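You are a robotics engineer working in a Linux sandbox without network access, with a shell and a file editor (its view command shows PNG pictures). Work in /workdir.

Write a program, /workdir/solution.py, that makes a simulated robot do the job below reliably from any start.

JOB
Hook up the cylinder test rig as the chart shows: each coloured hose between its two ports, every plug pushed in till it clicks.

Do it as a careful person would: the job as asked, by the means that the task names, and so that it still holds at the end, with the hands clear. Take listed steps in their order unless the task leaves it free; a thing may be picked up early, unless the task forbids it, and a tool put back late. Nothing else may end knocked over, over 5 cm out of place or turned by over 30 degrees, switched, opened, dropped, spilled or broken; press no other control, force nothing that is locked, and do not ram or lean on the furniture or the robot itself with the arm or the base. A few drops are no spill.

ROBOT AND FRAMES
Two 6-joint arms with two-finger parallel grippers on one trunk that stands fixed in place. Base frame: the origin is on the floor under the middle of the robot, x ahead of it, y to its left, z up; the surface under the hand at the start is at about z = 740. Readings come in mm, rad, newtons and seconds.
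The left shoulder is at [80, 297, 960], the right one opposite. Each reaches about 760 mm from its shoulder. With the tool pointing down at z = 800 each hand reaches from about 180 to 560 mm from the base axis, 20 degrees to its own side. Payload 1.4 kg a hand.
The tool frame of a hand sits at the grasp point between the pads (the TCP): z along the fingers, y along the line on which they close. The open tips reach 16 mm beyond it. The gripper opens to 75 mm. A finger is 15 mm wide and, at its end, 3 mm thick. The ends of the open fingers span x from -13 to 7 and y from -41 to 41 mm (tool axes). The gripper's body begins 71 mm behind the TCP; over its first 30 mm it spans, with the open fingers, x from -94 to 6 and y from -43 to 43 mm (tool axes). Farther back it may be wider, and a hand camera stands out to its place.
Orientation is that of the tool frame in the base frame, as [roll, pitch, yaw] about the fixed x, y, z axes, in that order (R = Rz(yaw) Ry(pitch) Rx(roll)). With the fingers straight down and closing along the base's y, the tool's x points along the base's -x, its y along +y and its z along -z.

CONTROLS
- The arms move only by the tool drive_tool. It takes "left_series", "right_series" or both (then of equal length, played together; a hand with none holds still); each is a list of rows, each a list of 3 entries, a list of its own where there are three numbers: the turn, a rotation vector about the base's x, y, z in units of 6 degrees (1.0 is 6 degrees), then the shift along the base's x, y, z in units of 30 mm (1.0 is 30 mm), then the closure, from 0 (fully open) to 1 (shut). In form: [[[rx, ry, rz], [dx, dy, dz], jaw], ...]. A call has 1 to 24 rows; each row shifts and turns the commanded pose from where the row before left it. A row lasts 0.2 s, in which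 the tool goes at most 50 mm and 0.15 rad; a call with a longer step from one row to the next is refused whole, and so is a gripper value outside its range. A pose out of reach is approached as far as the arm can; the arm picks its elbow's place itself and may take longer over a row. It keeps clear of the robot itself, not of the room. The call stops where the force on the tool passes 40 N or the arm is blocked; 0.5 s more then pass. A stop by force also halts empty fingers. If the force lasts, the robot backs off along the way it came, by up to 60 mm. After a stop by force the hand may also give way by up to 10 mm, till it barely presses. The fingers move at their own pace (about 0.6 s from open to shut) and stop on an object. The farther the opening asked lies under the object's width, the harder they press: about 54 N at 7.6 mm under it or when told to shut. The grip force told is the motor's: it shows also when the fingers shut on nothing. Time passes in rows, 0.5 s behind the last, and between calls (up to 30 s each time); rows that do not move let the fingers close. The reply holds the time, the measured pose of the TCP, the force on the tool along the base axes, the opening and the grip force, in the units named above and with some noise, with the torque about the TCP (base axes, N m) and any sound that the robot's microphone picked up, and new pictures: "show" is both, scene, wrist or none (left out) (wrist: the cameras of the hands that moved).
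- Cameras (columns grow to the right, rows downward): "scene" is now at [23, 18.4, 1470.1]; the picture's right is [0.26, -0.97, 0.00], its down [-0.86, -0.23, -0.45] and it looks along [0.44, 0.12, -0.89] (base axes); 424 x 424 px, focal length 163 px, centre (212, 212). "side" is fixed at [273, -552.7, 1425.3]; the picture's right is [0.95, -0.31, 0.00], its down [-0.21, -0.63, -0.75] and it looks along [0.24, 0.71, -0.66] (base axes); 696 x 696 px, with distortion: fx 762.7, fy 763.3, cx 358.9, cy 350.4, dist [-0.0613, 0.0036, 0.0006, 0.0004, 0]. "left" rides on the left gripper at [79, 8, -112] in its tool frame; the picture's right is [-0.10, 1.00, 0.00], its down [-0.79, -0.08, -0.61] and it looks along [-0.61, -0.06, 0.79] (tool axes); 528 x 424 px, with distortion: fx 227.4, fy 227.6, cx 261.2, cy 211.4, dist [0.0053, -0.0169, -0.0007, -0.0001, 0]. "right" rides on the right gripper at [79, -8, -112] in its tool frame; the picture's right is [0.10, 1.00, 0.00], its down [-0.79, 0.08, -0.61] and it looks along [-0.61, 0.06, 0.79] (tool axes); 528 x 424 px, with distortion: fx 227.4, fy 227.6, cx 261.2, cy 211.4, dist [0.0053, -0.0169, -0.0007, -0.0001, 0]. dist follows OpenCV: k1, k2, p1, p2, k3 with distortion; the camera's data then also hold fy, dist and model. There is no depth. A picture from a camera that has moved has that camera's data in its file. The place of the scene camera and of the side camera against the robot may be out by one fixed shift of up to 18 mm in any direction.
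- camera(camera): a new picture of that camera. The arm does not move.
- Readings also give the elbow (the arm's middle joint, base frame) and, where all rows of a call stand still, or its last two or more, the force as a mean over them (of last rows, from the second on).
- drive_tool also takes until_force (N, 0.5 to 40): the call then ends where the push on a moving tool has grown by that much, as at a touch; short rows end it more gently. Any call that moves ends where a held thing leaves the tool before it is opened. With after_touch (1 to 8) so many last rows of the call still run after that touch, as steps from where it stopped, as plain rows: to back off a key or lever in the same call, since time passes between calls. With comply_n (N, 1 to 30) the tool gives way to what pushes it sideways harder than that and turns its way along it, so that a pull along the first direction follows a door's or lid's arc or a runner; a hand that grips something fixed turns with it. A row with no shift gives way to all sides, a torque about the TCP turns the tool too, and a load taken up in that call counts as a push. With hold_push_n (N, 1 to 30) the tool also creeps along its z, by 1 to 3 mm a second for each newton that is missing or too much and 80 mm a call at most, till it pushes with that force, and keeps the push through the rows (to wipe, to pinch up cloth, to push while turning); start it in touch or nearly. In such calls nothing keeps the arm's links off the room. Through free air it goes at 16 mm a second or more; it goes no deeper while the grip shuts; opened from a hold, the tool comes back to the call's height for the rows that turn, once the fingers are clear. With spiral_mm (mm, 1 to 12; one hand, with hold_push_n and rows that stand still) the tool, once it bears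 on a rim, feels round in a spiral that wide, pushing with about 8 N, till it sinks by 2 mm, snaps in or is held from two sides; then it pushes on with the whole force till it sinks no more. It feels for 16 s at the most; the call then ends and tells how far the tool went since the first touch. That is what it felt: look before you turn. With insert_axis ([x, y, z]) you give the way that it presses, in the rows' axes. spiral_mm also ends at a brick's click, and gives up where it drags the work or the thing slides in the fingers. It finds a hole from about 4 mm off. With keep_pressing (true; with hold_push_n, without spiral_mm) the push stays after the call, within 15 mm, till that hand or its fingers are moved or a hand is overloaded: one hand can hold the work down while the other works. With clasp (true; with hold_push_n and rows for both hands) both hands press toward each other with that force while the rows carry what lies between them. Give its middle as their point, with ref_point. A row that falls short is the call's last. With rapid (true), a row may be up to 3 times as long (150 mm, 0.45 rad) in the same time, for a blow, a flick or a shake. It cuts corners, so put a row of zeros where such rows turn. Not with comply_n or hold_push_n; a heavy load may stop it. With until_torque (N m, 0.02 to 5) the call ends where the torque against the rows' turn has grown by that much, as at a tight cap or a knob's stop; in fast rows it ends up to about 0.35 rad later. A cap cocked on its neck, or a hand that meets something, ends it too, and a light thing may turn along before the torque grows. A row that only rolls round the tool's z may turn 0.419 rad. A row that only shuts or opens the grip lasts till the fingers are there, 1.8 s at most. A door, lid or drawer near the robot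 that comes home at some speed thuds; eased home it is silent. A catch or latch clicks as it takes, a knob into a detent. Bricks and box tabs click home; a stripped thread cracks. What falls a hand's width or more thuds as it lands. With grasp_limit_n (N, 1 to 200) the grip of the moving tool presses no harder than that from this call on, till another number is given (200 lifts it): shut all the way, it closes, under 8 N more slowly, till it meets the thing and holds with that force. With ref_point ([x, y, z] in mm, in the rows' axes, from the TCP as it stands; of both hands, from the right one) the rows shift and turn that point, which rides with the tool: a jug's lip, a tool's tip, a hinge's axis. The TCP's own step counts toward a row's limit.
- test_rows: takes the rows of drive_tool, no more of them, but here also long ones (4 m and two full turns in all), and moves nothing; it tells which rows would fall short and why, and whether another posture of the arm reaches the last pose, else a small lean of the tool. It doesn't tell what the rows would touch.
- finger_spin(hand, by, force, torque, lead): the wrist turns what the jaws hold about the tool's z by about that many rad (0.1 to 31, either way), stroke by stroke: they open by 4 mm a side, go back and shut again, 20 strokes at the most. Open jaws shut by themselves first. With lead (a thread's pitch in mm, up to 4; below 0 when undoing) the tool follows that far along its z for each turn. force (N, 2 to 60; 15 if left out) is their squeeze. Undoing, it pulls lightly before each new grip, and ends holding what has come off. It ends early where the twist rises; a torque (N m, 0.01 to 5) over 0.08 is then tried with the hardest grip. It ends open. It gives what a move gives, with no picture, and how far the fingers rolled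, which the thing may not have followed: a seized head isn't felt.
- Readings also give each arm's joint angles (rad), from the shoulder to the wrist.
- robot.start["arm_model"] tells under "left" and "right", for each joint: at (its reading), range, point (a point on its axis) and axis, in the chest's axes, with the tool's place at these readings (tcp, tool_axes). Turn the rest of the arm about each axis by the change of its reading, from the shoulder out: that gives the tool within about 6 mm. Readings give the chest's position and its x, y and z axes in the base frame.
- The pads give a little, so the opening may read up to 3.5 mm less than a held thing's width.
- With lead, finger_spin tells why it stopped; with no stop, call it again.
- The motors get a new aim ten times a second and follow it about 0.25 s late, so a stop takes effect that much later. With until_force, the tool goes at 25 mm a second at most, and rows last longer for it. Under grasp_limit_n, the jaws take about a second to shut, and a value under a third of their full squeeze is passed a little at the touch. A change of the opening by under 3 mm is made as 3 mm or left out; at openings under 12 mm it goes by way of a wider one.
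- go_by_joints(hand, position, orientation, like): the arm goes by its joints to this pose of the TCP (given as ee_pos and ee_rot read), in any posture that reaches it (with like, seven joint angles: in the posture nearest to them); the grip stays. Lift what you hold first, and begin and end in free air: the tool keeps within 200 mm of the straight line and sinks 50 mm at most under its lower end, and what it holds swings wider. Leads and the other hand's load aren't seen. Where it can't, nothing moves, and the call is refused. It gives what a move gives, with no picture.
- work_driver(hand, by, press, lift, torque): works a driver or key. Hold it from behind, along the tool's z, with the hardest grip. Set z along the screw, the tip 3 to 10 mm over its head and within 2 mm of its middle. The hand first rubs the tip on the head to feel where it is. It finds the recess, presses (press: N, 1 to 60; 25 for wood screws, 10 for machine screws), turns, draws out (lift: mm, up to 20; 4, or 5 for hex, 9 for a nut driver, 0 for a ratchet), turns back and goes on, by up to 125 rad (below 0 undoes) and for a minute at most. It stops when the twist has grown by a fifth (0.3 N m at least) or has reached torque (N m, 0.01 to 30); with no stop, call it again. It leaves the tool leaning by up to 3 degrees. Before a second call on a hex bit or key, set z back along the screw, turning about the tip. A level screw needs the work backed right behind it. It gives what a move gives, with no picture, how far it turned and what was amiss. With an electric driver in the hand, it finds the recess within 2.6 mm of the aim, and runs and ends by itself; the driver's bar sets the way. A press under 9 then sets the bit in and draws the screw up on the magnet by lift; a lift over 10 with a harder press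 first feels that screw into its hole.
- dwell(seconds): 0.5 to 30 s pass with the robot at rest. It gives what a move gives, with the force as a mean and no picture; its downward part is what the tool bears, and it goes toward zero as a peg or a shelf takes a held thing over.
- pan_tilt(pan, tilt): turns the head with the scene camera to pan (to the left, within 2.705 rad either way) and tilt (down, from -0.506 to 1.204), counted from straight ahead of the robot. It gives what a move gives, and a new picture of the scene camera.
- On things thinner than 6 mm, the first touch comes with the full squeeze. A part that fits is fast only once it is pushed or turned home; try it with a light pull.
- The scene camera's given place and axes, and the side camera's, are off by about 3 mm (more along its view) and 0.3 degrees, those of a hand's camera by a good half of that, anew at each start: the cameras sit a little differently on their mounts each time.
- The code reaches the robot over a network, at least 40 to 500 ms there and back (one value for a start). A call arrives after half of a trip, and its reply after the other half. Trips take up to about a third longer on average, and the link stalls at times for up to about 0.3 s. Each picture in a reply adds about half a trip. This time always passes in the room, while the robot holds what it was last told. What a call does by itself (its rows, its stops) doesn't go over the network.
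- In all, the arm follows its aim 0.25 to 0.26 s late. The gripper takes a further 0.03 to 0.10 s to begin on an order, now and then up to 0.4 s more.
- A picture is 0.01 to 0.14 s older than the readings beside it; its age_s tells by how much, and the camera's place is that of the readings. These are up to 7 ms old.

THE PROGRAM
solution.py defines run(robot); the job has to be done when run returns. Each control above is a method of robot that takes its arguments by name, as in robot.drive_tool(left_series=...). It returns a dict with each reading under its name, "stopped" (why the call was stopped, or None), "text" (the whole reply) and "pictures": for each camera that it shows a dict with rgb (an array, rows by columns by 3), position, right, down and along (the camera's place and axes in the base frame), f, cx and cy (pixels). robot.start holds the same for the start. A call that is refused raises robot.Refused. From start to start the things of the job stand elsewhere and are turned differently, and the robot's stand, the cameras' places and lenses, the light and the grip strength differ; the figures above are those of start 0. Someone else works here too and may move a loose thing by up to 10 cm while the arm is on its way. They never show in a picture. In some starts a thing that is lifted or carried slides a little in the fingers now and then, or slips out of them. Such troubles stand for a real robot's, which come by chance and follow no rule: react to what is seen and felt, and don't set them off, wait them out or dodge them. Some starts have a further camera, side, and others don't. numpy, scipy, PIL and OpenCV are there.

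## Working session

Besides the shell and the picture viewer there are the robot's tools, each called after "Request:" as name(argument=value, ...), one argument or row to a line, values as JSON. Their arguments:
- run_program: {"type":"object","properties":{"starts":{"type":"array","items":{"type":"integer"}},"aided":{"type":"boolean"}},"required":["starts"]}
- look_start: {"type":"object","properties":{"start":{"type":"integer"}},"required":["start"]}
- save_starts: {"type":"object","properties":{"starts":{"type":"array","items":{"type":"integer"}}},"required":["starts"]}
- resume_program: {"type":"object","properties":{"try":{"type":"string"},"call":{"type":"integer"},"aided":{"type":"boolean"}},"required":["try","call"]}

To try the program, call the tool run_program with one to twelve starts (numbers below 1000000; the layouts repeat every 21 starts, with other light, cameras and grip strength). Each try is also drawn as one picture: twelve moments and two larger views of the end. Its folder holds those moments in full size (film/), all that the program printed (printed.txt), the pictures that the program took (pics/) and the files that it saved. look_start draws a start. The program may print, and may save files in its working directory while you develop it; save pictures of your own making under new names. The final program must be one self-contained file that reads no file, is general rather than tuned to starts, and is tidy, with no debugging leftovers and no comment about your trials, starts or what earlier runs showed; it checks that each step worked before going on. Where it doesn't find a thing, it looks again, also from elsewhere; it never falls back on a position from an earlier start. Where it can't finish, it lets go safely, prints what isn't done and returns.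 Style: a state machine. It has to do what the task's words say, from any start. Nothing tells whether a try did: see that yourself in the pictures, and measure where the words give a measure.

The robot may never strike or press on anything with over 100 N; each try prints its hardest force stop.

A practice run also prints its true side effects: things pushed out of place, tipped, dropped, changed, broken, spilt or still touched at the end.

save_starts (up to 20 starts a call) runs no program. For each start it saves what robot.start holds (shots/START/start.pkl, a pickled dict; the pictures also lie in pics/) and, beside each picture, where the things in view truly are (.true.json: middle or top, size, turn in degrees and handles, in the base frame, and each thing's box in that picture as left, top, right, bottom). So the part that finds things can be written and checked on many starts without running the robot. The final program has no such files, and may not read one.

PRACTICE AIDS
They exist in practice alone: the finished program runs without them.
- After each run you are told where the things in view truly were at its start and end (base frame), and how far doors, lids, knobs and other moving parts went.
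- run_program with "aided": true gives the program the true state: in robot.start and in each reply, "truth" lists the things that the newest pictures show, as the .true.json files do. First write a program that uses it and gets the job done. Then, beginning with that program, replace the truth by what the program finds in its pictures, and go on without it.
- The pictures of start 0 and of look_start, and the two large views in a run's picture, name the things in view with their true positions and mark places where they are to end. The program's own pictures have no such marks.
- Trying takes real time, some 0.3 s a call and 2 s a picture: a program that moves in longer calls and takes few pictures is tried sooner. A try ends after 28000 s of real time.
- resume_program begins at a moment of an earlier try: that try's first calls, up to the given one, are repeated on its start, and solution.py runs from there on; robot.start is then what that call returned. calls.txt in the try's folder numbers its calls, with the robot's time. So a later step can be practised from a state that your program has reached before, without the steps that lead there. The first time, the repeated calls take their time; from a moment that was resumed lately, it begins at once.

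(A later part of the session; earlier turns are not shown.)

View /workdir/runs/032_start873411/pics/000_side.png

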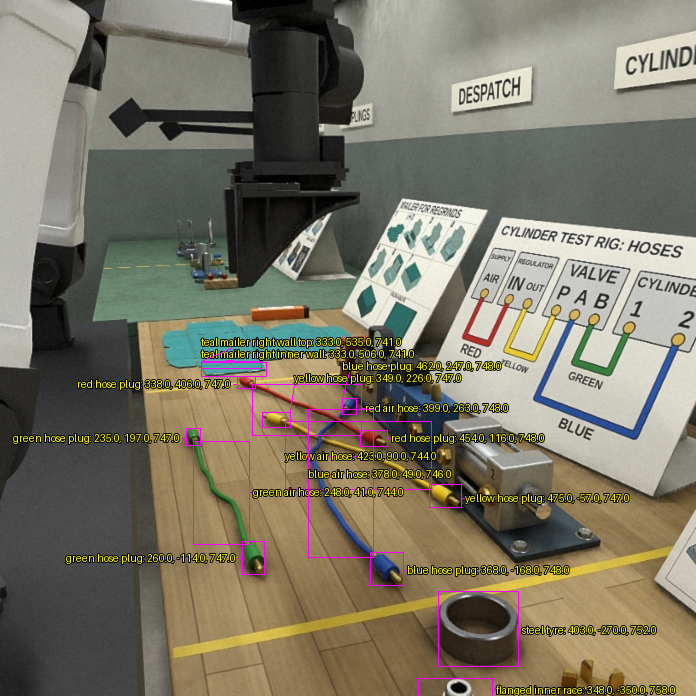

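Request:
run_program(
  starts=[105000,210001,315002,420003,525005,630006,735009,840010,945011,63012,84014,126015],
)

```text
start 105000: the program ran to its end; ended at 1024 s after 480 calls; force stops 0; side effects: none; picture: runs/033_start105000/film.png
truly, at the start (base frame, mm): red air hose middle [399.0, 263.0, 748.0]; red hose plug middle [338.0, 406.0, 747.0], turned -158.0 degrees; red hose plug middle [454.0, 116.0, 748.0], turned 22.0 degrees; yellow air hose middle [423.0, 90.0, 744.0]; yellow hose plug middle [349.0, 226.0, 747.0], turned -146.0 degrees; yellow hose plug middle [475.0, -57.0, 747.0], turned 15.0 degrees; green air hose middle [248.0, 41.0, 744.0]; green hose plug middle [235.0, 197.0, 747.0], turned -178.0 degrees; green hose plug middle [260.0, -114.0, 747.0], turned 5.0 degrees; blue air hose middle [378.0, 49.0, 746.0]; blue hose plug middle [462.0, 247.0, 748.0], turned -33.0 degrees; blue hose plug middle [368.0, -168.0, 748.0], turned -171.0 degrees; steel tyre middle [403.0, -270.0, 752.0], turned -90.0 degrees; flanged inner race middle [348.0, -350.0, 758.0], turned -90.0 degrees; teal mailer right inner wall middle [333.0, 506.0, 741.0], turned to 0.0 degrees (shut 90.0, open 0.0); brass cage middle [448.0, -355.0, 749.0], turned -80.0 degrees
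truly, at the end (base frame, mm): red air hose middle [385.0, 314.0, 781.0]; red hose plug middle [469.0, 360.0, 782.0], turned -90.0 degrees; red hose plug middle [469.0, 280.0, 782.0], turned -91.0 degrees; yellow air hose middle [385.0, 181.0, 781.0]; yellow hose plug middle [469.0, 225.0, 782.0], turned -90.0 degrees; yellow hose plug middle [469.0, 145.0, 782.0], turned -90.0 degrees; green air hose middle [384.0, 14.0, 774.0]; green hose plug middle [469.0, 49.0, 782.0], turned 91.0 degrees; green hose plug middle [469.0, -31.0, 782.0], turned 90.0 degrees; blue air hose middle [364.0, -19.0, 767.0]; blue hose plug middle [469.0, 97.0, 782.0], turned 90.0 degrees; blue hose plug middle [469.0, -131.0, 782.0], turned 90.0 degrees; teal mailer right inner wall middle [333.0, 506.0, 741.0], turned to 0.0 degrees (shut 90.0, open 0.0); teal mailer right wall top middle [333.0, 535.0, 741.0], turned to 0.0 degrees (shut 90.0, open 0.0); teal mailer right outer wall middle [333.0, 565.0, 741.0], turned to -0.0 degrees (shut 90.0, open 0.0); teal mailer right front ear middle [251.0, 570.0, 741.0], turned to -0.0 degrees (shut 90.0, open 0.0)
truly, parts that move: teal mailer right inner wall turns from 90 (shut) to 0 (open) degrees: 0 at the start, 0 to 0 on the way, 0 at the end; teal mailer right wall top turns from 90 (shut) to 0 (open) degrees: 0 at the start, 0 to 0 on the way, 0 at the end; teal mailer right outer wall turns from 90 (shut) to 0 (open) degrees: -0 at the start, -0 to -0 on the way, -0 at the end; teal mailer right front ear turns from 90 (shut) to 0 (open) degrees: -0 at the start, -0 to -0 on the way, -0 at the end; teal mailer right back ear turns from 90 (shut) to 0 (open) degrees: 0 at the start, 0 to 0 on the way, 0 at the end

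start 210001: the program ran to its end; ended at 847 s after 491 calls; force stops 0; side effects: none; picture: runs/033_start210001/film.png
truly, at the start (base frame, mm): red air hose middle [339.0, 100.0, 744.0]; red hose plug middle [278.0, 243.0, 747.0], turned -160.0 degrees; red hose plug middle [399.0, -44.0, 749.0], turned 9.0 degrees; yellow air hose middle [476.0, 101.0, 746.0]; yellow hose plug middle [419.0, 246.0, 747.0], turned 25.0 degrees; yellow hose plug middle [524.0, -47.0, 748.0], turned -167.0 degrees; green air hose middle [361.0, -12.0, 747.0]; green hose plug middle [372.0, 143.0, 748.0], turned -2.0 degrees; green hose plug middle [356.0, -168.0, 748.0], turned 175.0 degrees; blue air hose middle [447.0, 79.0, 744.0]; blue hose plug middle [515.0, 289.0, 747.0], turned -20.0 degrees; blue hose plug middle [385.0, -134.0, 748.0], turned 169.0 degrees; teal mailer right inner wall middle [383.0, 456.0, 741.0], turned to 0.0 degrees (shut 90.0, open 0.0); teal mailer right wall top middle [383.0, 485.0, 741.0], turned to 0.0 degrees (shut 90.0, open 0.0); steel tyre middle [453.0, -320.0, 752.0], turned -90.0 degrees; teal mailer right outer wall middle [383.0, 515.0, 741.0], turned to -0.0 degrees (shut 90.0, open 0.0)
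truly, at the end (base frame, mm): red air hose middle [434.0, 266.0, 779.0]; red hose plug middle [519.0, 310.0, 782.0], turned 89.0 degrees; red hose plug middle [519.0, 230.0, 782.0], turned 91.0 degrees; yellow air hose middle [435.0, 132.0, 779.0]; yellow hose plug middle [518.0, 175.0, 782.0], turned -91.0 degrees; yellow hose plug middle [519.0, 95.0, 782.0], turned -90.0 degrees; green air hose middle [435.0, -35.0, 774.0]; green hose plug middle [519.0, -1.0, 782.0], turned 93.0 degrees; green hose plug middle [519.0, -81.0, 782.0], turned 75.0 degrees; blue air hose middle [416.0, -62.0, 764.0]; blue hose plug middle [519.0, 47.0, 782.0], turned -177.0 degrees; blue hose plug middle [519.0, -181.0, 782.0], turned -89.0 degrees; teal mailer right front ear middle [301.0, 520.0, 741.0], turned to -0.0 degrees (shut 90.0, open 0.0); teal mailer right outer wall middle [383.0, 515.0, 741.0], turned to -0.0 degrees (shut 90.0, open 0.0); teal mailer right wall top middle [383.0, 485.0, 741.0], turned to 0.0 degrees (shut 90.0, open 0.0); teal mailer right inner wall middle [383.0, 456.0, 741.0], turned to 0.0 degrees (shut 90.0, open 0.0)
truly, parts that move: teal mailer right inner wall turns from 90 (shut) to 0 (open) degrees: 0 at the start, 0 to 0 on the way, 0 at the end; teal mailer right wall top turns from 90 (shut) to 0 (open) degrees: 0 at the start, 0 to 0 on the way, 0 at the end; teal mailer right outer wall turns from 90 (shut) to 0 (open) degrees: -0 at the start, -0 to -0 on the way, -0 at the end; teal mailer right front ear turns from 90 (shut) to 0 (open) degrees: -0 at the start, -0 to -0 on the way, -0 at the end; teal mailer right back ear turns from 90 (shut) to 0 (open) degrees: 0 at the start, 0 to 0 on the way, 0 at the end; teal mailer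 right lid wing turns from 90 (shut) to 0 (open) degrees: 0 at the start, 0 to 0 on the way, 0 at the end
Step "plug" failed: the yellow plug does not go into port OUT

start 315002: the program ran to its end; ended at 871 s after 461 calls; force stops 0; side effects: none; picture: runs/033_start315002/film.png
truly, at the start (base frame, mm): red air hose middle [464.0, 155.0, 746.0]; red hose plug middle [419.0, 305.0, 747.0], turned -167.0 degrees; red hose plug middle [517.0, 8.0, 748.0], turned 39.0 degrees; yellow air hose middle [500.0, 66.0, 746.0]; yellow hose plug middle [501.0, 222.0, 748.0], turned 0.0 degrees; yellow hose plug middle [510.0, -90.0, 748.0], turned -177.0 degrees; green air hose middle [359.0, -126.0, 744.0]; green hose plug middle [342.0, 29.0, 747.0], turned -176.0 degrees; green hose plug middle [376.0, -281.0, 747.0], turned 6.0 degrees; blue air hose middle [472.0, -25.0, 744.0]; blue hose plug middle [426.0, 191.0, 747.0], turned 9.0 degrees; blue hose plug middle [519.0, -241.0, 747.0], turned 10.0 degrees; steel tyre middle [453.0, -370.0, 752.0], turned -90.0 degrees; flanged inner race middle [398.0, -450.0, 758.0], turned -90.0 degrees; teal mailer right inner wall middle [383.0, 406.0, 741.0], turned to 0.0 degrees (shut 90.0, open 0.0); teal mailer right wall top middle [383.0, 435.0, 741.0], turned to 0.0 degrees (shut 90.0, open 0.0)
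truly, at the end (base frame, mm): red air hose middle [435.0, 214.0, 781.0]; red hose plug middle [519.0, 260.0, 782.0], turned -91.0 degrees; red hose plug middle [519.0, 180.0, 782.0], turned -92.0 degrees; yellow air hose middle [435.0, 79.0, 780.0]; yellow hose plug middle [519.0, 125.0, 782.0], turned -86.0 degrees; yellow hose plug middle [519.0, 45.0, 782.0], turned -94.0 degrees; green air hose middle [435.0, -86.0, 773.0]; green hose plug middle [519.0, -51.0, 781.0], turned 118.0 degrees; green hose plug middle [519.0, -131.0, 782.0], turned -87.0 degrees; blue air hose middle [416.0, -112.0, 762.0]; blue hose plug middle [519.0, -3.0, 782.0], turned -98.0 degrees; blue hose plug middle [519.0, -231.0, 782.0], turned -88.0 degrees; teal mailer right front ear middle [301.0, 470.0, 741.0], turned to -0.0 degrees (shut 90.0, open 0.0); teal mailer front wall middle [300.0, 585.0, 741.0], turned to 0.0 degrees (shut 90.0, open 0.0); teal mailer right outer wall middle [383.0, 465.0, 741.0], turned to -0.0 degrees (shut 90.0, open 0.0); flanged inner race middle [398.0, -450.0, 758.0], turned -90.0 degrees
truly, parts that move: teal mailer right inner wall turns from 90 (shut) to 0 (open) degrees: 0 at the start, 0 to 0 on the way, 0 at the end; teal mailer right wall top turns from 90 (shut) to 0 (open) degrees: 0 at the start, 0 to 0 on the way, 0 at the end; teal mailer right front ear turns from 90 (shut) to 0 (open) degrees: -0 at the start, -0 to -0 on the way, -0 at the end; teal mailer front wall turns from 90 (shut) to 0 (open) degrees: 0 at the start, 0 to 0 on the way, 0 at the end; teal mailer right outer wall turns from 90 (shut) to 0 (open) degrees: -0 at the start, -0 to -0 on the way, -0 at the end; teal mailer right back ear turns from 90 (shut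) to 0 (open) degrees: 0 at the start, 0 to 0 on the way, 0 at the end
Step "plug" failed: no room to take the yellow hose

start 420003: the program ran to its end; ended at 810 s after 463 calls; force stops 0; side effects: none; picture: runs/033_start420003/film.png
truly, at the start (base frame, mm): red air hose middle [296.0, 5.0, 744.0]; red hose plug middle [245.0, 153.0, 747.0], turned 13.0 degrees; red hose plug middle [348.0, -142.0, 747.0], turned 16.0 degrees; yellow air hose middle [403.0, -181.0, 747.0]; yellow hose plug middle [332.0, -43.0, 748.0], turned -154.0 degrees; yellow hose plug middle [455.0, -328.0, 747.0], turned 19.0 degrees; green air hose middle [256.0, -189.0, 744.0]; green hose plug middle [220.0, -38.0, 747.0], turned -169.0 degrees; green hose plug middle [292.0, -341.0, 747.0], turned 13.0 degrees; blue air hose middle [409.0, -148.0, 744.0]; blue hose plug middle [461.0, 67.0, 747.0], turned -16.0 degrees; blue hose plug middle [358.0, -363.0, 747.0], turned -26.0 degrees; steel tyre middle [403.0, -470.0, 752.0], turned -90.0 degrees; teal mailer right inner wall middle [333.0, 306.0, 741.0], turned to 0.0 degrees (shut 90.0, open 0.0); teal mailer right wall top middle [333.0, 335.0, 741.0], turned to 0.0 degrees (shut 90.0, open 0.0); flanged inner race middle [348.0, -550.0, 758.0], turned -90.0 degrees
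truly, at the end (base frame, mm): red air hose middle [385.0, 125.0, 773.0]; red hose plug middle [469.0, 160.0, 782.0], turned 158.0 degrees; red hose plug middle [469.0, 80.0, 782.0], turned 80.0 degrees; yellow air hose middle [385.0, -19.0, 779.0]; yellow hose plug middle [469.0, 25.0, 782.0], turned -89.0 degrees; yellow hose plug middle [469.0, -55.0, 782.0], turned -90.0 degrees; green air hose middle [385.0, -186.0, 773.0]; green hose plug middle [469.0, -151.0, 782.0], turned 96.0 degrees; green hose plug middle [469.0, -231.0, 782.0], turned -79.0 degrees; blue air hose middle [366.0, -212.0, 762.0]; blue hose plug middle [469.0, -103.0, 782.0], turned 94.0 degrees; blue hose plug middle [469.0, -331.0, 782.0], turned 82.0 degrees; teal mailer middle [333.0, 485.0, 741.0], turned -90.0 degrees; teal mailer front wall middle [250.0, 485.0, 741.0], turned to 0.0 degrees (shut 90.0, open 0.0); flanged inner race middle [348.0, -550.0, 758.0], turned -90.0 degrees; teal mailer left outer wall middle [333.0, 605.0, 741.0], turned to -0.0 degrees (shut 90.0, open 0.0)
truly, parts that move: teal mailer right inner wall turns from 90 (shut) to 0 (open) degrees: 0 at the start, 0 to 0 on the way, 0 at the end; teal mailer right wall top turns from 90 (shut) to 0 (open) degrees: 0 at the start, 0 to 0 on the way, 0 at the end; teal mailer front wall turns from 90 (shut) to 0 (open) degrees: 0 at the start, 0 to 0 on the way, 0 at the end; teal mailer back wall turns from 90 (shut) to 0 (open) degrees: -0 at the start, -0 to -0 on the way, -0 at the end; teal mailer right outer wall turns from 90 (shut) to 0 (open) degrees: -0 at the start, -0 to -0 on the way, -0 at the end; teal mailer right front ear turns from 90 (shut) to 0 (open) degrees: -0 at the start, -0 to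 -0 on the way, -0 at the end; teal mailer left outer wall turns from 90 (shut) to 0 (open) degrees: -0 at the start, -0 to -0 on the way, -0 at the end; teal mailer left front ear turns from 90 (shut) to 0 (open) degrees: -0 at the start, -0 to -0 on the way, -0 at the end
Step "plug" failed: the left arm was held up

start 525005: the program ran to its end; ended at 794 s after 472 calls; force stops 0; side effects: none; picture: runs/033_start525005/film.png
truly, at the start (base frame, mm): red air hose middle [380.0, 21.0, 744.0]; red hose plug middle [357.0, 175.0, 747.0], turned -173.0 degrees; red hose plug middle [415.0, -132.0, 747.0], turned 16.0 degrees; yellow air hose middle [491.0, -13.0, 744.0]; yellow hose plug middle [471.0, 141.0, 747.0], turned 7.0 degrees; yellow hose plug middle [510.0, -168.0, 747.0], turned -173.0 degrees; green air hose middle [456.0, -142.0, 744.0]; green hose plug middle [441.0, 14.0, 747.0], turned -179.0 degrees; green hose plug middle [471.0, -297.0, 747.0], turned 6.0 degrees; blue air hose middle [379.0, -109.0, 746.0]; blue hose plug middle [446.0, 99.0, 748.0], turned -18.0 degrees; blue hose plug middle [356.0, -327.0, 747.0], turned -178.0 degrees; teal mailer right front ear middle [301.0, 420.0, 741.0], turned to -0.0 degrees (shut 90.0, open 0.0); teal mailer front wall middle [300.0, 535.0, 741.0], turned to 0.0 degrees (shut 90.0, open 0.0); teal mailer right outer wall middle [383.0, 415.0, 741.0], turned to -0.0 degrees (shut 90.0, open 0.0); teal mailer right wall top middle [383.0, 385.0, 741.0], turned to 0.0 degrees (shut 90.0, open 0.0)
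truly, at the end (base frame, mm): red air hose middle [435.0, 175.0, 773.0]; red hose plug middle [519.0, 210.0, 782.0], turned 98.0 degrees; red hose plug middle [519.0, 130.0, 782.0], turned 83.0 degrees; yellow air hose middle [435.0, 37.0, 775.0]; yellow hose plug middle [519.0, 75.0, 782.0], turned 90.0 degrees; yellow hose plug middle [519.0, -5.0, 781.0], turned 90.0 degrees; green air hose middle [434.0, -136.0, 774.0]; green hose plug middle [519.0, -101.0, 782.0], turned 91.0 degrees; green hose plug middle [519.0, -181.0, 782.0], turned 90.0 degrees; blue air hose middle [416.0, -162.0, 762.0]; blue hose plug middle [519.0, -53.0, 782.0], turned 98.0 degrees; blue hose plug middle [519.0, -281.0, 782.0], turned 81.0 degrees; teal mailer front wall middle [300.0, 535.0, 741.0], turned to 0.0 degrees (shut 90.0, open 0.0); teal mailer middle [383.0, 535.0, 741.0], turned -90.0 degrees; flanged inner race middle [398.0, -500.0, 758.0], turned -90.0 degrees; teal mailer right front ear middle [301.0, 420.0, 741.0], turned to -0.0 degrees (shut 90.0, open 0.0)
truly, parts that move: teal mailer right front ear turns from 90 (shut) to 0 (open) degrees: -0 at the start, -0 to -0 on the way, -0 at the end; teal mailer front wall turns from 90 (shut) to 0 (open) degrees: 0 at the start, 0 to 0 on the way, 0 at the end; teal mailer right outer wall turns from 90 (shut) to 0 (open) degrees: -0 at the start, -0 to -0 on the way, -0 at the end; teal mailer right wall top turns from 90 (shut) to 0 (open) degrees: 0 at the start, 0 to 0 on the way, 0 at the end; teal mailer right inner wall turns from 90 (shut) to 0 (open) degrees: 0 at the start, 0 to 0 on the way, 0 at the end; teal mailer left front ear turns from 90 (shut) to 0 (open) degrees: -0 at the start, -0 to -0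 on the way, -0 at the end; teal mailer right back ear turns from 90 (shut) to 0 (open) degrees: 0 at the start, 0 to 0 on the way, 0 at the end
Step "plug" failed: no room to take the yellow hose

start 630006: the program ran to its end; ended at 757 s after 428 calls; force stops 0; side effects: none; picture: runs/033_start630006/film.png
truly, at the start (base frame, mm): red air hose middle [439.0, 187.0, 744.0]; red hose plug middle [431.0, 342.0, 747.0], turned 3.0 degrees; red hose plug middle [443.0, 31.0, 747.0], turned 180.0 degrees; yellow air hose middle [371.0, 27.0, 744.0]; yellow hose plug middle [406.0, 179.0, 747.0], turned -11.0 degrees; yellow hose plug middle [322.0, -120.0, 747.0], turned 157.0 degrees; green air hose middle [255.0, -26.0, 744.0]; green hose plug middle [286.0, 127.0, 747.0], turned 164.0 degrees; green hose plug middle [225.0, -179.0, 747.0], turned -11.0 degrees; blue air hose middle [346.0, 76.0, 747.0]; blue hose plug middle [331.0, 290.0, 748.0], turned 170.0 degrees; blue hose plug middle [437.0, -120.0, 747.0], turned 40.0 degrees; teal mailer right inner wall middle [333.0, 406.0, 741.0], turned to 0.0 degrees (shut 90.0, open 0.0); teal mailer right wall top middle [333.0, 435.0, 741.0], turned to 0.0 degrees (shut 90.0, open 0.0); teal mailer right outer wall middle [333.0, 465.0, 741.0], turned to -0.0 degrees (shut 90.0, open 0.0); steel tyre middle [403.0, -370.0, 752.0], turned -90.0 degrees
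truly, at the end (base frame, mm): red air hose middle [385.0, 225.0, 774.0]; red hose plug middle [469.0, 260.0, 782.0], turned -160.0 degrees; red hose plug middle [469.0, 180.0, 782.0], turned 83.0 degrees; yellow air hose middle [385.0, 90.0, 774.0]; yellow hose plug middle [469.0, 125.0, 782.0], turned -98.0 degrees; yellow hose plug middle [469.0, 45.0, 782.0], turned 85.0 degrees; green air hose middle [385.0, -87.0, 774.0]; green hose plug middle [469.0, -51.0, 782.0], turned -92.0 degrees; green hose plug middle [469.0, -131.0, 782.0], turned -89.0 degrees; blue air hose middle [366.0, -112.0, 762.0]; blue hose plug middle [469.0, -3.0, 782.0], turned 96.0 degrees; blue hose plug middle [469.0, -231.0, 782.0], turned 71.0 degrees; teal mailer right outer wall middle [333.0, 465.0, 741.0], turned to -0.0 degrees (shut 90.0, open 0.0); teal mailer right front ear middle [251.0, 470.0, 741.0], turned to -0.0 degrees (shut 90.0, open 0.0); flanged inner race middle [348.0, -450.0, 758.0], turned -90.0 degrees; teal mailer middle [333.0, 585.0, 741.0], turned -90.0 degrees
truly, parts that move: teal mailer right inner wall turns from 90 (shut) to 0 (open) degrees: 0 at the start, 0 to 0 on the way, 0 at the end; teal mailer right wall top turns from 90 (shut) to 0 (open) degrees: 0 at the start, 0 to 0 on the way, 0 at the end; teal mailer right outer wall turns from 90 (shut) to 0 (open) degrees: -0 at the start, -0 to -0 on the way, -0 at the end; teal mailer right front ear turns from 90 (shut) to 0 (open) degrees: -0 at the start, -0 to -0 on the way, -0 at the end; teal mailer front wall turns from 90 (shut) to 0 (open) degrees: 0 at the start, 0 to 0 on the way, 0 at the end; teal mailer right back ear turns from 90 (shut) to 0 (open) degrees: 0 at the start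, 0 to 0 on the way, 0 at the end; teal mailer right lid wing turns from 90 (shut) to 0 (open) degrees: 0 at the start, 0 to 0 on the way, 0 at the end

start 735009: the program ran to its end; ended at 968 s after 450 calls; force stops 0; side effects: none; picture: runs/033_start735009/film.png
truly, at the start (base frame, mm): red air hose middle [374.0, 38.0, 744.0]; red hose plug middle [359.0, 193.0, 747.0], turned 6.0 degrees; red hose plug middle [389.0, -117.0, 747.0], turned 7.0 degrees; yellow air hose middle [468.0, 58.0, 746.0]; yellow hose plug middle [476.0, 214.0, 747.0], turned 177.0 degrees; yellow hose plug middle [449.0, -96.0, 748.0], turned 8.0 degrees; green air hose middle [302.0, 15.0, 744.0]; green hose plug middle [285.0, 170.0, 747.0], turned -176.0 degrees; green hose plug middle [318.0, -140.0, 747.0], turned 6.0 degrees; blue air hose middle [462.0, -53.0, 744.0]; blue hose plug middle [410.0, 162.0, 747.0], turned 13.0 degrees; blue hose plug middle [510.0, -269.0, 747.0], turned -162.0 degrees; teal mailer right inner wall middle [383.0, 406.0, 741.0], turned to 0.0 degrees (shut 90.0, open 0.0); teal mailer right wall top middle [383.0, 435.0, 741.0], turned to 0.0 degrees (shut 90.0, open 0.0); teal mailer right front ear middle [301.0, 470.0, 741.0], turned to -0.0 degrees (shut 90.0, open 0.0); steel tyre middle [453.0, -370.0, 752.0], turned -90.0 degrees
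truly, at the end (base frame, mm): red air hose middle [435.0, 225.0, 773.0]; red hose plug middle [519.0, 260.0, 782.0], turned -102.0 degrees; yellow air hose middle [435.0, 89.0, 774.0]; yellow hose plug middle [519.0, 125.0, 782.0], turned 93.0 degrees; yellow hose plug middle [519.0, 45.0, 782.0], turned 85.0 degrees; green air hose middle [435.0, -86.0, 774.0]; green hose plug middle [519.0, -51.0, 782.0], turned -93.0 degrees; green hose plug middle [519.0, -131.0, 782.0], turned -89.0 degrees; blue air hose middle [415.0, -112.0, 765.0]; blue hose plug middle [519.0, -3.0, 782.0], turned 87.0 degrees; blue hose plug middle [519.0, -231.0, 782.0], turned 75.0 degrees; teal mailer right front ear middle [301.0, 470.0, 741.0], turned to -0.0 degrees (shut 90.0, open 0.0); teal mailer front wall middle [300.0, 585.0, 741.0], turned to 0.0 degrees (shut 90.0, open 0.0); flanged inner race middle [398.0, -450.0, 758.0], turned -90.0 degrees; teal mailer right outer wall middle [383.0, 465.0, 741.0], turned to -0.0 degrees (shut 90.0, open 0.0); teal mailer middle [383.0, 585.0, 741.0], turned -90.0 degrees
truly, parts that move: teal mailer right inner wall turns from 90 (shut) to 0 (open) degrees: 0 at the start, 0 to 0 on the way, 0 at the end; teal mailer right wall top turns from 90 (shut) to 0 (open) degrees: 0 at the start, 0 to 0 on the way, 0 at the end; teal mailer right front ear turns from 90 (shut) to 0 (open) degrees: -0 at the start, -0 to -0 on the way, -0 at the end; teal mailer front wall turns from 90 (shut) to 0 (open) degrees: 0 at the start, 0 to 0 on the way, 0 at the end; teal mailer right outer wall turns from 90 (shut) to 0 (open) degrees: -0 at the start, -0 to -0 on the way, -0 at the end; teal mailer right back ear turns from 90 (shut) to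 0 (open) degrees: 0 at the start, 0 to 0 on the way, 0 at the end

start 840010: the program ran to its end; ended at 944 s after 454 calls; force stops 0; side effects: none; picture: runs/033_start840010/film.png
truly, at the start (base frame, mm): red air hose middle [397.0, 28.0, 744.0]; red hose plug middle [433.0, 180.0, 747.0], turned -13.0 degrees; red hose plug middle [360.0, -123.0, 747.0], turned -12.0 degrees; yellow air hose middle [481.0, -164.0, 744.0]; yellow hose plug middle [478.0, -8.0, 747.0], turned 1.0 degrees; yellow hose plug middle [484.0, -320.0, 747.0], turned -180.0 degrees; green air hose middle [289.0, -96.0, 744.0]; green hose plug middle [307.0, 59.0, 747.0], turned 171.0 degrees; green hose plug middle [271.0, -251.0, 747.0], turned -7.0 degrees; blue air hose middle [441.0, -80.0, 744.0]; blue hose plug middle [506.0, 131.0, 747.0], turned -18.0 degrees; blue hose plug middle [376.0, -291.0, 747.0], turned -18.0 degrees; steel tyre middle [453.0, -470.0, 752.0], turned -90.0 degrees; teal mailer right inner wall middle [383.0, 306.0, 741.0], turned to 0.0 degrees (shut 90.0, open 0.0); flanged inner race middle [398.0, -550.0, 758.0], turned -90.0 degrees; teal mailer right wall top middle [383.0, 335.0, 741.0], turned to 0.0 degrees (shut 90.0, open 0.0)
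truly, at the end (base frame, mm): red air hose middle [435.0, 125.0, 773.0]; red hose plug middle [519.0, 160.0, 782.0], turned 105.0 degrees; red hose plug middle [519.0, 80.0, 781.0], turned 81.0 degrees; yellow air hose middle [434.0, -14.0, 776.0]; yellow hose plug middle [519.0, 25.0, 782.0], turned 90.0 degrees; yellow hose plug middle [519.0, -55.0, 781.0], turned 90.0 degrees; green air hose middle [434.0, -186.0, 774.0]; green hose plug middle [519.0, -151.0, 782.0], turned 91.0 degrees; green hose plug middle [519.0, -231.0, 782.0], turned 90.0 degrees; blue air hose middle [416.0, -212.0, 762.0]; blue hose plug middle [519.0, -103.0, 782.0], turned 96.0 degrees; blue hose plug middle [519.0, -331.0, 782.0], turned 53.0 degrees; teal mailer front wall middle [300.0, 485.0, 741.0], turned to 0.0 degrees (shut 90.0, open 0.0); teal mailer left front ear middle [301.0, 600.0, 741.0], turned to -0.0 degrees (shut 90.0, open 0.0); flanged inner race middle [398.0, -550.0, 758.0], turned -90.0 degrees; teal mailer middle [383.0, 485.0, 741.0], turned -90.0 degrees
truly, parts that move: teal mailer right inner wall turns from 90 (shut) to 0 (open) degrees: 0 at the start, 0 to 0 on the way, 0 at the end; teal mailer right wall top turns from 90 (shut) to 0 (open) degrees: 0 at the start, 0 to 0 on the way, 0 at the end; teal mailer front wall turns from 90 (shut) to 0 (open) degrees: 0 at the start, 0 to 0 on the way, 0 at the end; teal mailer right front ear turns from 90 (shut) to 0 (open) degrees: -0 at the start, -0 to -0 on the way, -0 at the end; teal mailer back wall turns from 90 (shut) to 0 (open) degrees: -0 at the start, -0 to -0 on the way, -0 at the end; teal mailer left front ear turns from 90 (shut) to 0 (open) degrees: -0 at the start, -0 to -0 on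 the way, -0 at the end; teal mailer left outer wall turns from 90 (shut) to 0 (open) degrees: -0 at the start, -0 to -0 on the way, -0 at the end; teal mailer right outer wall turns from 90 (shut) to 0 (open) degrees: -0 at the start, -0 to -0 on the way, -0 at the end

start 945011: the program ran to its end; ended at 905 s after 537 calls; force stops 0; side effects: none; picture: runs/033_start945011/film.png
truly, at the start (base frame, mm): red air hose middle [289.0, 59.0, 744.0]; red hose plug middle [224.0, 201.0, 747.0], turned -156.0 degrees; red hose plug middle [356.0, -82.0, 749.0], turned -14.0 degrees; yellow air hose middle [380.0, -29.0, 746.0]; yellow hose plug middle [423.0, 121.0, 748.0], turned 2.0 degrees; yellow hose plug middle [339.0, -180.0, 747.0], turned 164.0 degrees; green air hose middle [301.0, 41.0, 746.0]; green hose plug middle [351.0, 189.0, 748.0], turned -23.0 degrees; green hose plug middle [254.0, -108.0, 748.0], turned 161.0 degrees; blue air hose middle [400.0, 89.0, 744.0]; blue hose plug middle [340.0, 302.0, 747.0], turned 14.0 degrees; blue hose plug middle [460.0, -123.0, 747.0], turned -162.0 degrees; teal mailer right inner wall middle [333.0, 406.0, 741.0], turned to 0.0 degrees (shut 90.0, open 0.0); teal mailer right wall top middle [333.0, 435.0, 741.0], turned to 0.0 degrees (shut 90.0, open 0.0); teal mailer right outer wall middle [333.0, 465.0, 741.0], turned to -0.0 degrees (shut 90.0, open 0.0); teal mailer right front ear middle [251.0, 470.0, 741.0], turned to -0.0 degrees (shut 90.0, open 0.0)
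truly, at the end (base frame, mm): red air hose middle [385.0, 225.0, 773.0]; red hose plug middle [469.0, 260.0, 782.0], turned -148.0 degrees; red hose plug middle [469.0, 180.0, 781.0], turned 80.0 degrees; yellow air hose middle [385.0, 84.0, 778.0]; yellow hose plug middle [469.0, 125.0, 782.0], turned -90.0 degrees; yellow hose plug middle [469.0, 45.0, 782.0], turned -90.0 degrees; green air hose middle [384.0, -87.0, 775.0]; green hose plug middle [469.0, -51.0, 782.0], turned 91.0 degrees; green hose plug middle [469.0, -131.0, 782.0], turned 90.0 degrees; blue air hose middle [365.0, -123.0, 769.0]; blue hose plug middle [469.0, -3.0, 782.0], turned -85.0 degrees; blue hose plug middle [469.0, -231.0, 782.0], turned 98.0 degrees; flanged inner race middle [348.0, -450.0, 758.0], turned -90.0 degrees; teal mailer right front ear middle [251.0, 470.0, 741.0], turned to -0.0 degrees (shut 90.0, open 0.0); teal mailer right outer wall middle [333.0, 465.0, 741.0], turned to -0.0 degrees (shut 90.0, open 0.0); teal mailer middle [333.0, 585.0, 741.0], turned -90.0 degrees
truly, parts that move: teal mailer right inner wall turns from 90 (shut) to 0 (open) degrees: 0 at the start, 0 to 0 on the way, 0 at the end; teal mailer right wall top turns from 90 (shut) to 0 (open) degrees: 0 at the start, 0 to 0 on the way, 0 at the end; teal mailer right outer wall turns from 90 (shut) to 0 (open) degrees: -0 at the start, -0 to -0 on the way, -0 at the end; teal mailer right front ear turns from 90 (shut) to 0 (open) degrees: -0 at the start, -0 to -0 on the way, -0 at the end; teal mailer front wall turns from 90 (shut) to 0 (open) degrees: 0 at the start, 0 to 0 on the way, 0 at the end; teal mailer right back ear turns from 90 (shut) to 0 (open) degrees: 0 at the start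, 0 to 0 on the way, 0 at the end

start 63012: the program ran to its end; ended at 716 s after 403 calls; force stops 0; side effects: none; picture: runs/033_start63012/film.png
truly, at the start (base frame, mm): red air hose middle [274.0, 52.0, 747.0]; red hose plug middle [325.0, 199.0, 748.0], turned 163.0 degrees; red hose plug middle [203.0, -86.0, 747.0], turned -30.0 degrees; yellow air hose middle [435.0, 51.0, 744.0]; yellow hose plug middle [441.0, 207.0, 747.0], turned -2.0 degrees; yellow hose plug middle [430.0, -105.0, 747.0], turned 177.0 degrees; green air hose middle [282.0, -60.0, 744.0]; green hose plug middle [249.0, 92.0, 747.0], turned -170.0 degrees; green hose plug middle [321.0, -211.0, 747.0], turned 14.0 degrees; blue air hose middle [375.0, 109.0, 744.0]; blue hose plug middle [400.0, 328.0, 747.0], turned -7.0 degrees; blue hose plug middle [350.0, -111.0, 747.0], turned -7.0 degrees; steel tyre middle [403.0, -370.0, 752.0], turned -90.0 degrees; teal mailer right inner wall middle [333.0, 406.0, 741.0], turned to 0.0 degrees (shut 90.0, open 0.0); teal mailer right wall top middle [333.0, 435.0, 741.0], turned to 0.0 degrees (shut 90.0, open 0.0); flanged inner race middle [348.0, -450.0, 758.0], turned -90.0 degrees
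truly, at the end (base frame, mm): red air hose middle [385.0, 225.0, 773.0]; red hose plug middle [469.0, 260.0, 782.0], turned -105.0 degrees; red hose plug middle [469.0, 180.0, 782.0], turned -60.0 degrees; yellow air hose middle [385.0, 88.0, 773.0]; yellow hose plug middle [469.0, 125.0, 782.0], turned 91.0 degrees; yellow hose plug middle [469.0, 45.0, 782.0], turned 87.0 degrees; green air hose middle [385.0, -86.0, 773.0]; green hose plug middle [469.0, -51.0, 782.0], turned 95.0 degrees; green hose plug middle [469.0, -131.0, 782.0], turned 85.0 degrees; blue air hose middle [366.0, -112.0, 763.0]; blue hose plug middle [469.0, -3.0, 782.0], turned 126.0 degrees; blue hose plug middle [469.0, -231.0, 782.0], turned -87.0 degrees; teal mailer right outer wall middle [333.0, 465.0, 741.0], turned to -0.0 degrees (shut 90.0, open 0.0); teal mailer right front ear middle [251.0, 470.0, 741.0], turned to -0.0 degrees (shut 90.0, open 0.0); teal mailer middle [333.0, 585.0, 741.0], turned -90.0 degrees; teal mailer front wall middle [250.0, 585.0, 741.0], turned to 0.0 degrees (shut 90.0, open 0.0)
truly, parts that move: teal mailer right inner wall turns from 90 (shut) to 0 (open) degrees: 0 at the start, 0 to 0 on the way, 0 at the end; teal mailer right wall top turns from 90 (shut) to 0 (open) degrees: 0 at the start, 0 to 0 on the way, 0 at the end; teal mailer right outer wall turns from 90 (shut) to 0 (open) degrees: -0 at the start, -0 to -0 on the way, -0 at the end; teal mailer right front ear turns from 90 (shut) to 0 (open) degrees: -0 at the start, -0 to -0 on the way, -0 at the end; teal mailer front wall turns from 90 (shut) to 0 (open) degrees: 0 at the start, 0 to 0 on the way, 0 at the end; teal mailer right back ear turns from 90 (shut) to 0 (open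) degrees: 0 at the start, 0 to 0 on the way, 0 at the end

start 84014: the program ran to its end; ended at 893 s after 440 calls; force stops 1, the hardest at 40 N; side effects: none; picture: runs/033_start84014/film.png
truly, at the start (base frame, mm): red air hose middle [326.0, 204.0, 744.0]; red hose plug middle [333.0, 360.0, 747.0], turned -2.0 degrees; red hose plug middle [320.0, 48.0, 747.0], turned -1.0 degrees; yellow air hose middle [448.0, 197.0, 744.0]; yellow hose plug middle [420.0, 351.0, 747.0], turned -171.0 degrees; yellow hose plug middle [475.0, 44.0, 747.0], turned 9.0 degrees; green air hose middle [273.0, 113.0, 744.0]; green hose plug middle [220.0, 260.0, 747.0], turned -162.0 degrees; green hose plug middle [326.0, -34.0, 747.0], turned 20.0 degrees; blue air hose middle [466.0, 14.0, 746.0]; blue hose plug middle [462.0, 235.0, 748.0], turned 19.0 degrees; blue hose plug middle [479.0, -207.0, 747.0], turned -175.0 degrees; steel tyre middle [403.0, -270.0, 752.0], turned -90.0 degrees; teal mailer right inner wall middle [333.0, 506.0, 741.0], turned to 0.0 degrees (shut 90.0, open 0.0); teal mailer right wall top middle [333.0, 535.0, 741.0], turned to 0.0 degrees (shut 90.0, open 0.0); flanged inner race middle [348.0, -350.0, 758.0], turned -90.0 degrees
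truly, at the end (base frame, mm): red air hose middle [385.0, 325.0, 775.0]; red hose plug middle [469.0, 360.0, 782.0], turned -93.0 degrees; red hose plug middle [469.0, 280.0, 782.0], turned 90.0 degrees; yellow air hose middle [385.0, 182.0, 779.0]; yellow hose plug middle [469.0, 225.0, 782.0], turned -90.0 degrees; yellow hose plug middle [469.0, 145.0, 782.0], turned -91.0 degrees; green air hose middle [385.0, 14.0, 772.0]; green hose plug middle [469.0, 49.0, 781.0], turned 93.0 degrees; green hose plug middle [469.0, -31.0, 782.0], turned 83.0 degrees; blue air hose middle [366.0, -14.0, 764.0]; blue hose plug middle [469.0, 97.0, 782.0], turned -91.0 degrees; blue hose plug middle [469.0, -131.0, 782.0], turned -90.0 degrees; teal mailer right inner wall middle [333.0, 506.0, 741.0], turned to 0.0 degrees (shut 90.0, open 0.0); teal mailer right wall top middle [333.0, 535.0, 741.0], turned to 0.0 degrees (shut 90.0, open 0.0); teal mailer right outer wall middle [333.0, 565.0, 741.0], turned to -0.0 degrees (shut 90.0, open 0.0); teal mailer right front ear middle [251.0, 570.0, 741.0], turned to -0.0 degrees (shut 90.0, open 0.0)
truly, parts that move: teal mailer right inner wall turns from 90 (shut) to 0 (open) degrees: 0 at the start, 0 to 0 on the way, 0 at the end; teal mailer right wall top turns from 90 (shut) to 0 (open) degrees: 0 at the start, 0 to 0 on the way, 0 at the end; teal mailer right outer wall turns from 90 (shut) to 0 (open) degrees: -0 at the start, -0 to -0 on the way, -0 at the end; teal mailer right front ear turns from 90 (shut) to 0 (open) degrees: -0 at the start, -0 to -0 on the way, -0 at the end; teal mailer right back ear turns from 90 (shut) to 0 (open) degrees: 0 at the start, 0 to 0 on the way, 0 at the end
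Step "plug" failed: no room to take the green hose
Step "drag" failed: missed the yellow hose
Step "drag" failed: the left arm was held up

start 126015: the program ran to its end; ended at 884 s after 520 calls; force stops 0; side effects: none; picture: runs/033_start126015/film.png
truly, at the start (base frame, mm): red air hose middle [368.0, -18.0, 744.0]; red hose plug middle [364.0, 138.0, 747.0], turned 2.0 degrees; red hose plug middle [372.0, -174.0, 747.0], turned 3.0 degrees; yellow air hose middle [498.0, -74.0, 744.0]; yellow hose plug middle [493.0, 82.0, 747.0], turned 1.0 degrees; yellow hose plug middle [503.0, -230.0, 747.0], turned -179.0 degrees; green air hose middle [313.0, -89.0, 744.0]; green hose plug middle [288.0, 66.0, 747.0], turned -173.0 degrees; green hose plug middle [336.0, -243.0, 747.0], turned 9.0 degrees; blue air hose middle [427.0, -176.0, 744.0]; blue hose plug middle [418.0, 45.0, 747.0], turned 2.0 degrees; blue hose plug middle [437.0, -397.0, 747.0], turned 2.0 degrees; teal mailer right inner wall middle [383.0, 306.0, 741.0], turned to 0.0 degrees (shut 90.0, open 0.0); teal mailer right wall top middle [383.0, 335.0, 741.0], turned to 0.0 degrees (shut 90.0, open 0.0); teal mailer right front ear middle [301.0, 370.0, 741.0], turned to -0.0 degrees (shut 90.0, open 0.0); teal mailer right outer wall middle [383.0, 365.0, 741.0], turned to -0.0 degrees (shut 90.0, open 0.0)
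truly, at the end (base frame, mm): red air hose middle [435.0, 125.0, 773.0]; red hose plug middle [519.0, 160.0, 782.0], turned 103.0 degrees; red hose plug middle [519.0, 80.0, 782.0], turned 83.0 degrees; yellow air hose middle [435.0, -12.0, 773.0]; yellow hose plug middle [519.0, 25.0, 782.0], turned 91.0 degrees; yellow hose plug middle [519.0, -55.0, 782.0], turned 88.0 degrees; green air hose middle [435.0, -185.0, 773.0]; green hose plug middle [519.0, -151.0, 782.0], turned 124.0 degrees; green hose plug middle [519.0, -231.0, 782.0], turned -79.0 degrees; blue air hose middle [416.0, -212.0, 763.0]; blue hose plug middle [519.0, -103.0, 782.0], turned 97.0 degrees; blue hose plug middle [519.0, -331.0, 782.0], turned 64.0 degrees; teal mailer front wall middle [300.0, 485.0, 741.0], turned to 0.0 degrees (shut 90.0, open 0.0); teal mailer left front ear middle [301.0, 600.0, 741.0], turned to -0.0 degrees (shut 90.0, open 0.0); teal mailer middle [383.0, 485.0, 741.0], turned -90.0 degrees; flanged inner race middle [398.0, -550.0, 758.0], turned -90.0 degrees
truly, parts that move: teal mailer right inner wall turns from 90 (shut) to 0 (open) degrees: 0 at the start, 0 to 0 on the way, 0 at the end; teal mailer right wall top turns from 90 (shut) to 0 (open) degrees: 0 at the start, 0 to 0 on the way, 0 at the end; teal mailer right front ear turns from 90 (shut) to 0 (open) degrees: -0 at the start, -0 to -0 on the way, -0 at the end; teal mailer right outer wall turns from 90 (shut) to 0 (open) degrees: -0 at the start, -0 to -0 on the way, -0 at the end; teal mailer front wall turns from 90 (shut) to 0 (open) degrees: 0 at the start, 0 to 0 on the way, 0 at the end; teal mailer left front ear turns from 90 (shut) to 0 (open) degrees: -0 at the start, -0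 to -0 on the way, -0 at the end; teal mailer left outer wall turns from 90 (shut) to 0 (open) degrees: -0 at the start, -0 to -0 on the way, -0 at the end; teal mailer right back ear turns from 90 (shut) to 0 (open) degrees: 0 at the start, 0 to 0 on the way, 0 at the end
Step "plug" failed: the blue plug does not go into port 2
```

View /workdir/runs/033_start735009/film.png

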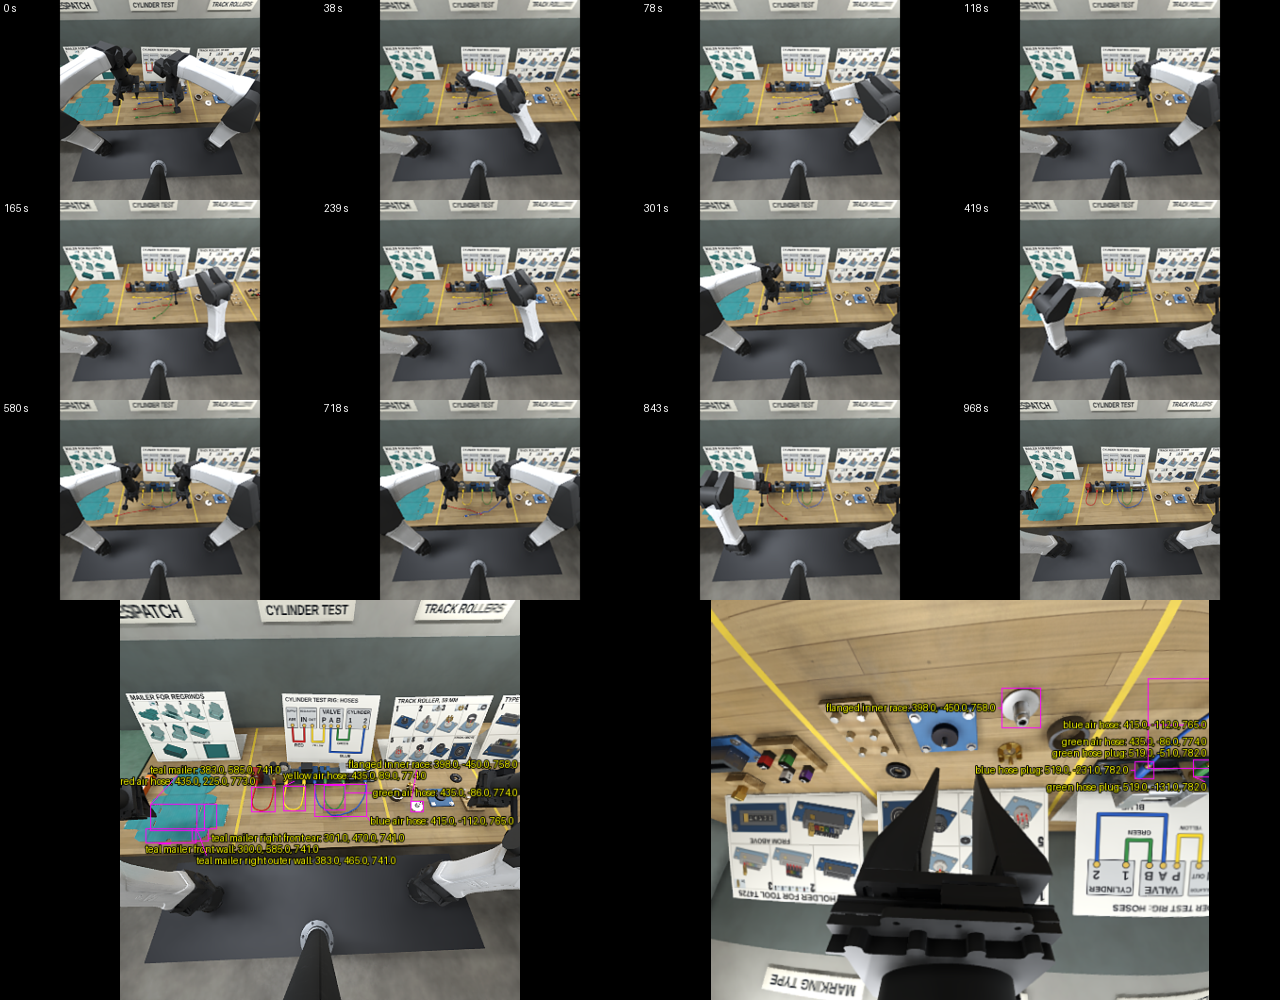

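```bash
cd /workdir; cp solution.py old/final_033.py; cp -r src old/src_033; ls runs/033_start735009 runs/033_start735009/film; ls runs/033_start735009/pics | tail -8
```

```text
runs/033_start735009:
calls.txt
film
film.png
pics
printed.txt
solution.py

runs/033_start735009/film:
00_0s.png
01_38s.png
02_78s.png
03_118s.png
04_165s.png
05_239s.png
06_301s.png
07_419s.png
08_580s.png
09_718s.png
10_843s.png
11_968s.png
464_left.json
464_left.png
479_left.json
479_left.png
501_left.json
501_left.png
503_right.json
503_right.png
```

```bash
cd /workdir; python3 - <<'E'
import cv2,numpy as np
im=cv2.imread('runs/033_start735009/pics/501_left.png')[::-1,::-1]
print(im.shape)
h=cv2.cvtColor(im,cv2.COLOR_BGR2HSV); m=((h[...,0]<6)|(h[...,0]>174))&(h[...,1]>150)&(h[...,2]>60)
ys,xs=np.nonzero(m); print(np.percentile(xs,[2,50,98]),np.percentile(ys,[2,50,98]))
x,y=int(np.median(xs)),int(np.median(ys))
c=im[max(y-70,0):y+70,max(x-70,0):x+150]
cv2.imwrite('w/v.png',cv2.resize(c,None,fx=4,fy=4,interpolation=cv2.INTER_CUBIC))
E
```

```text
(424, 528, 3)
[178. 189. 239.] [177.  246.5 283. ]
```

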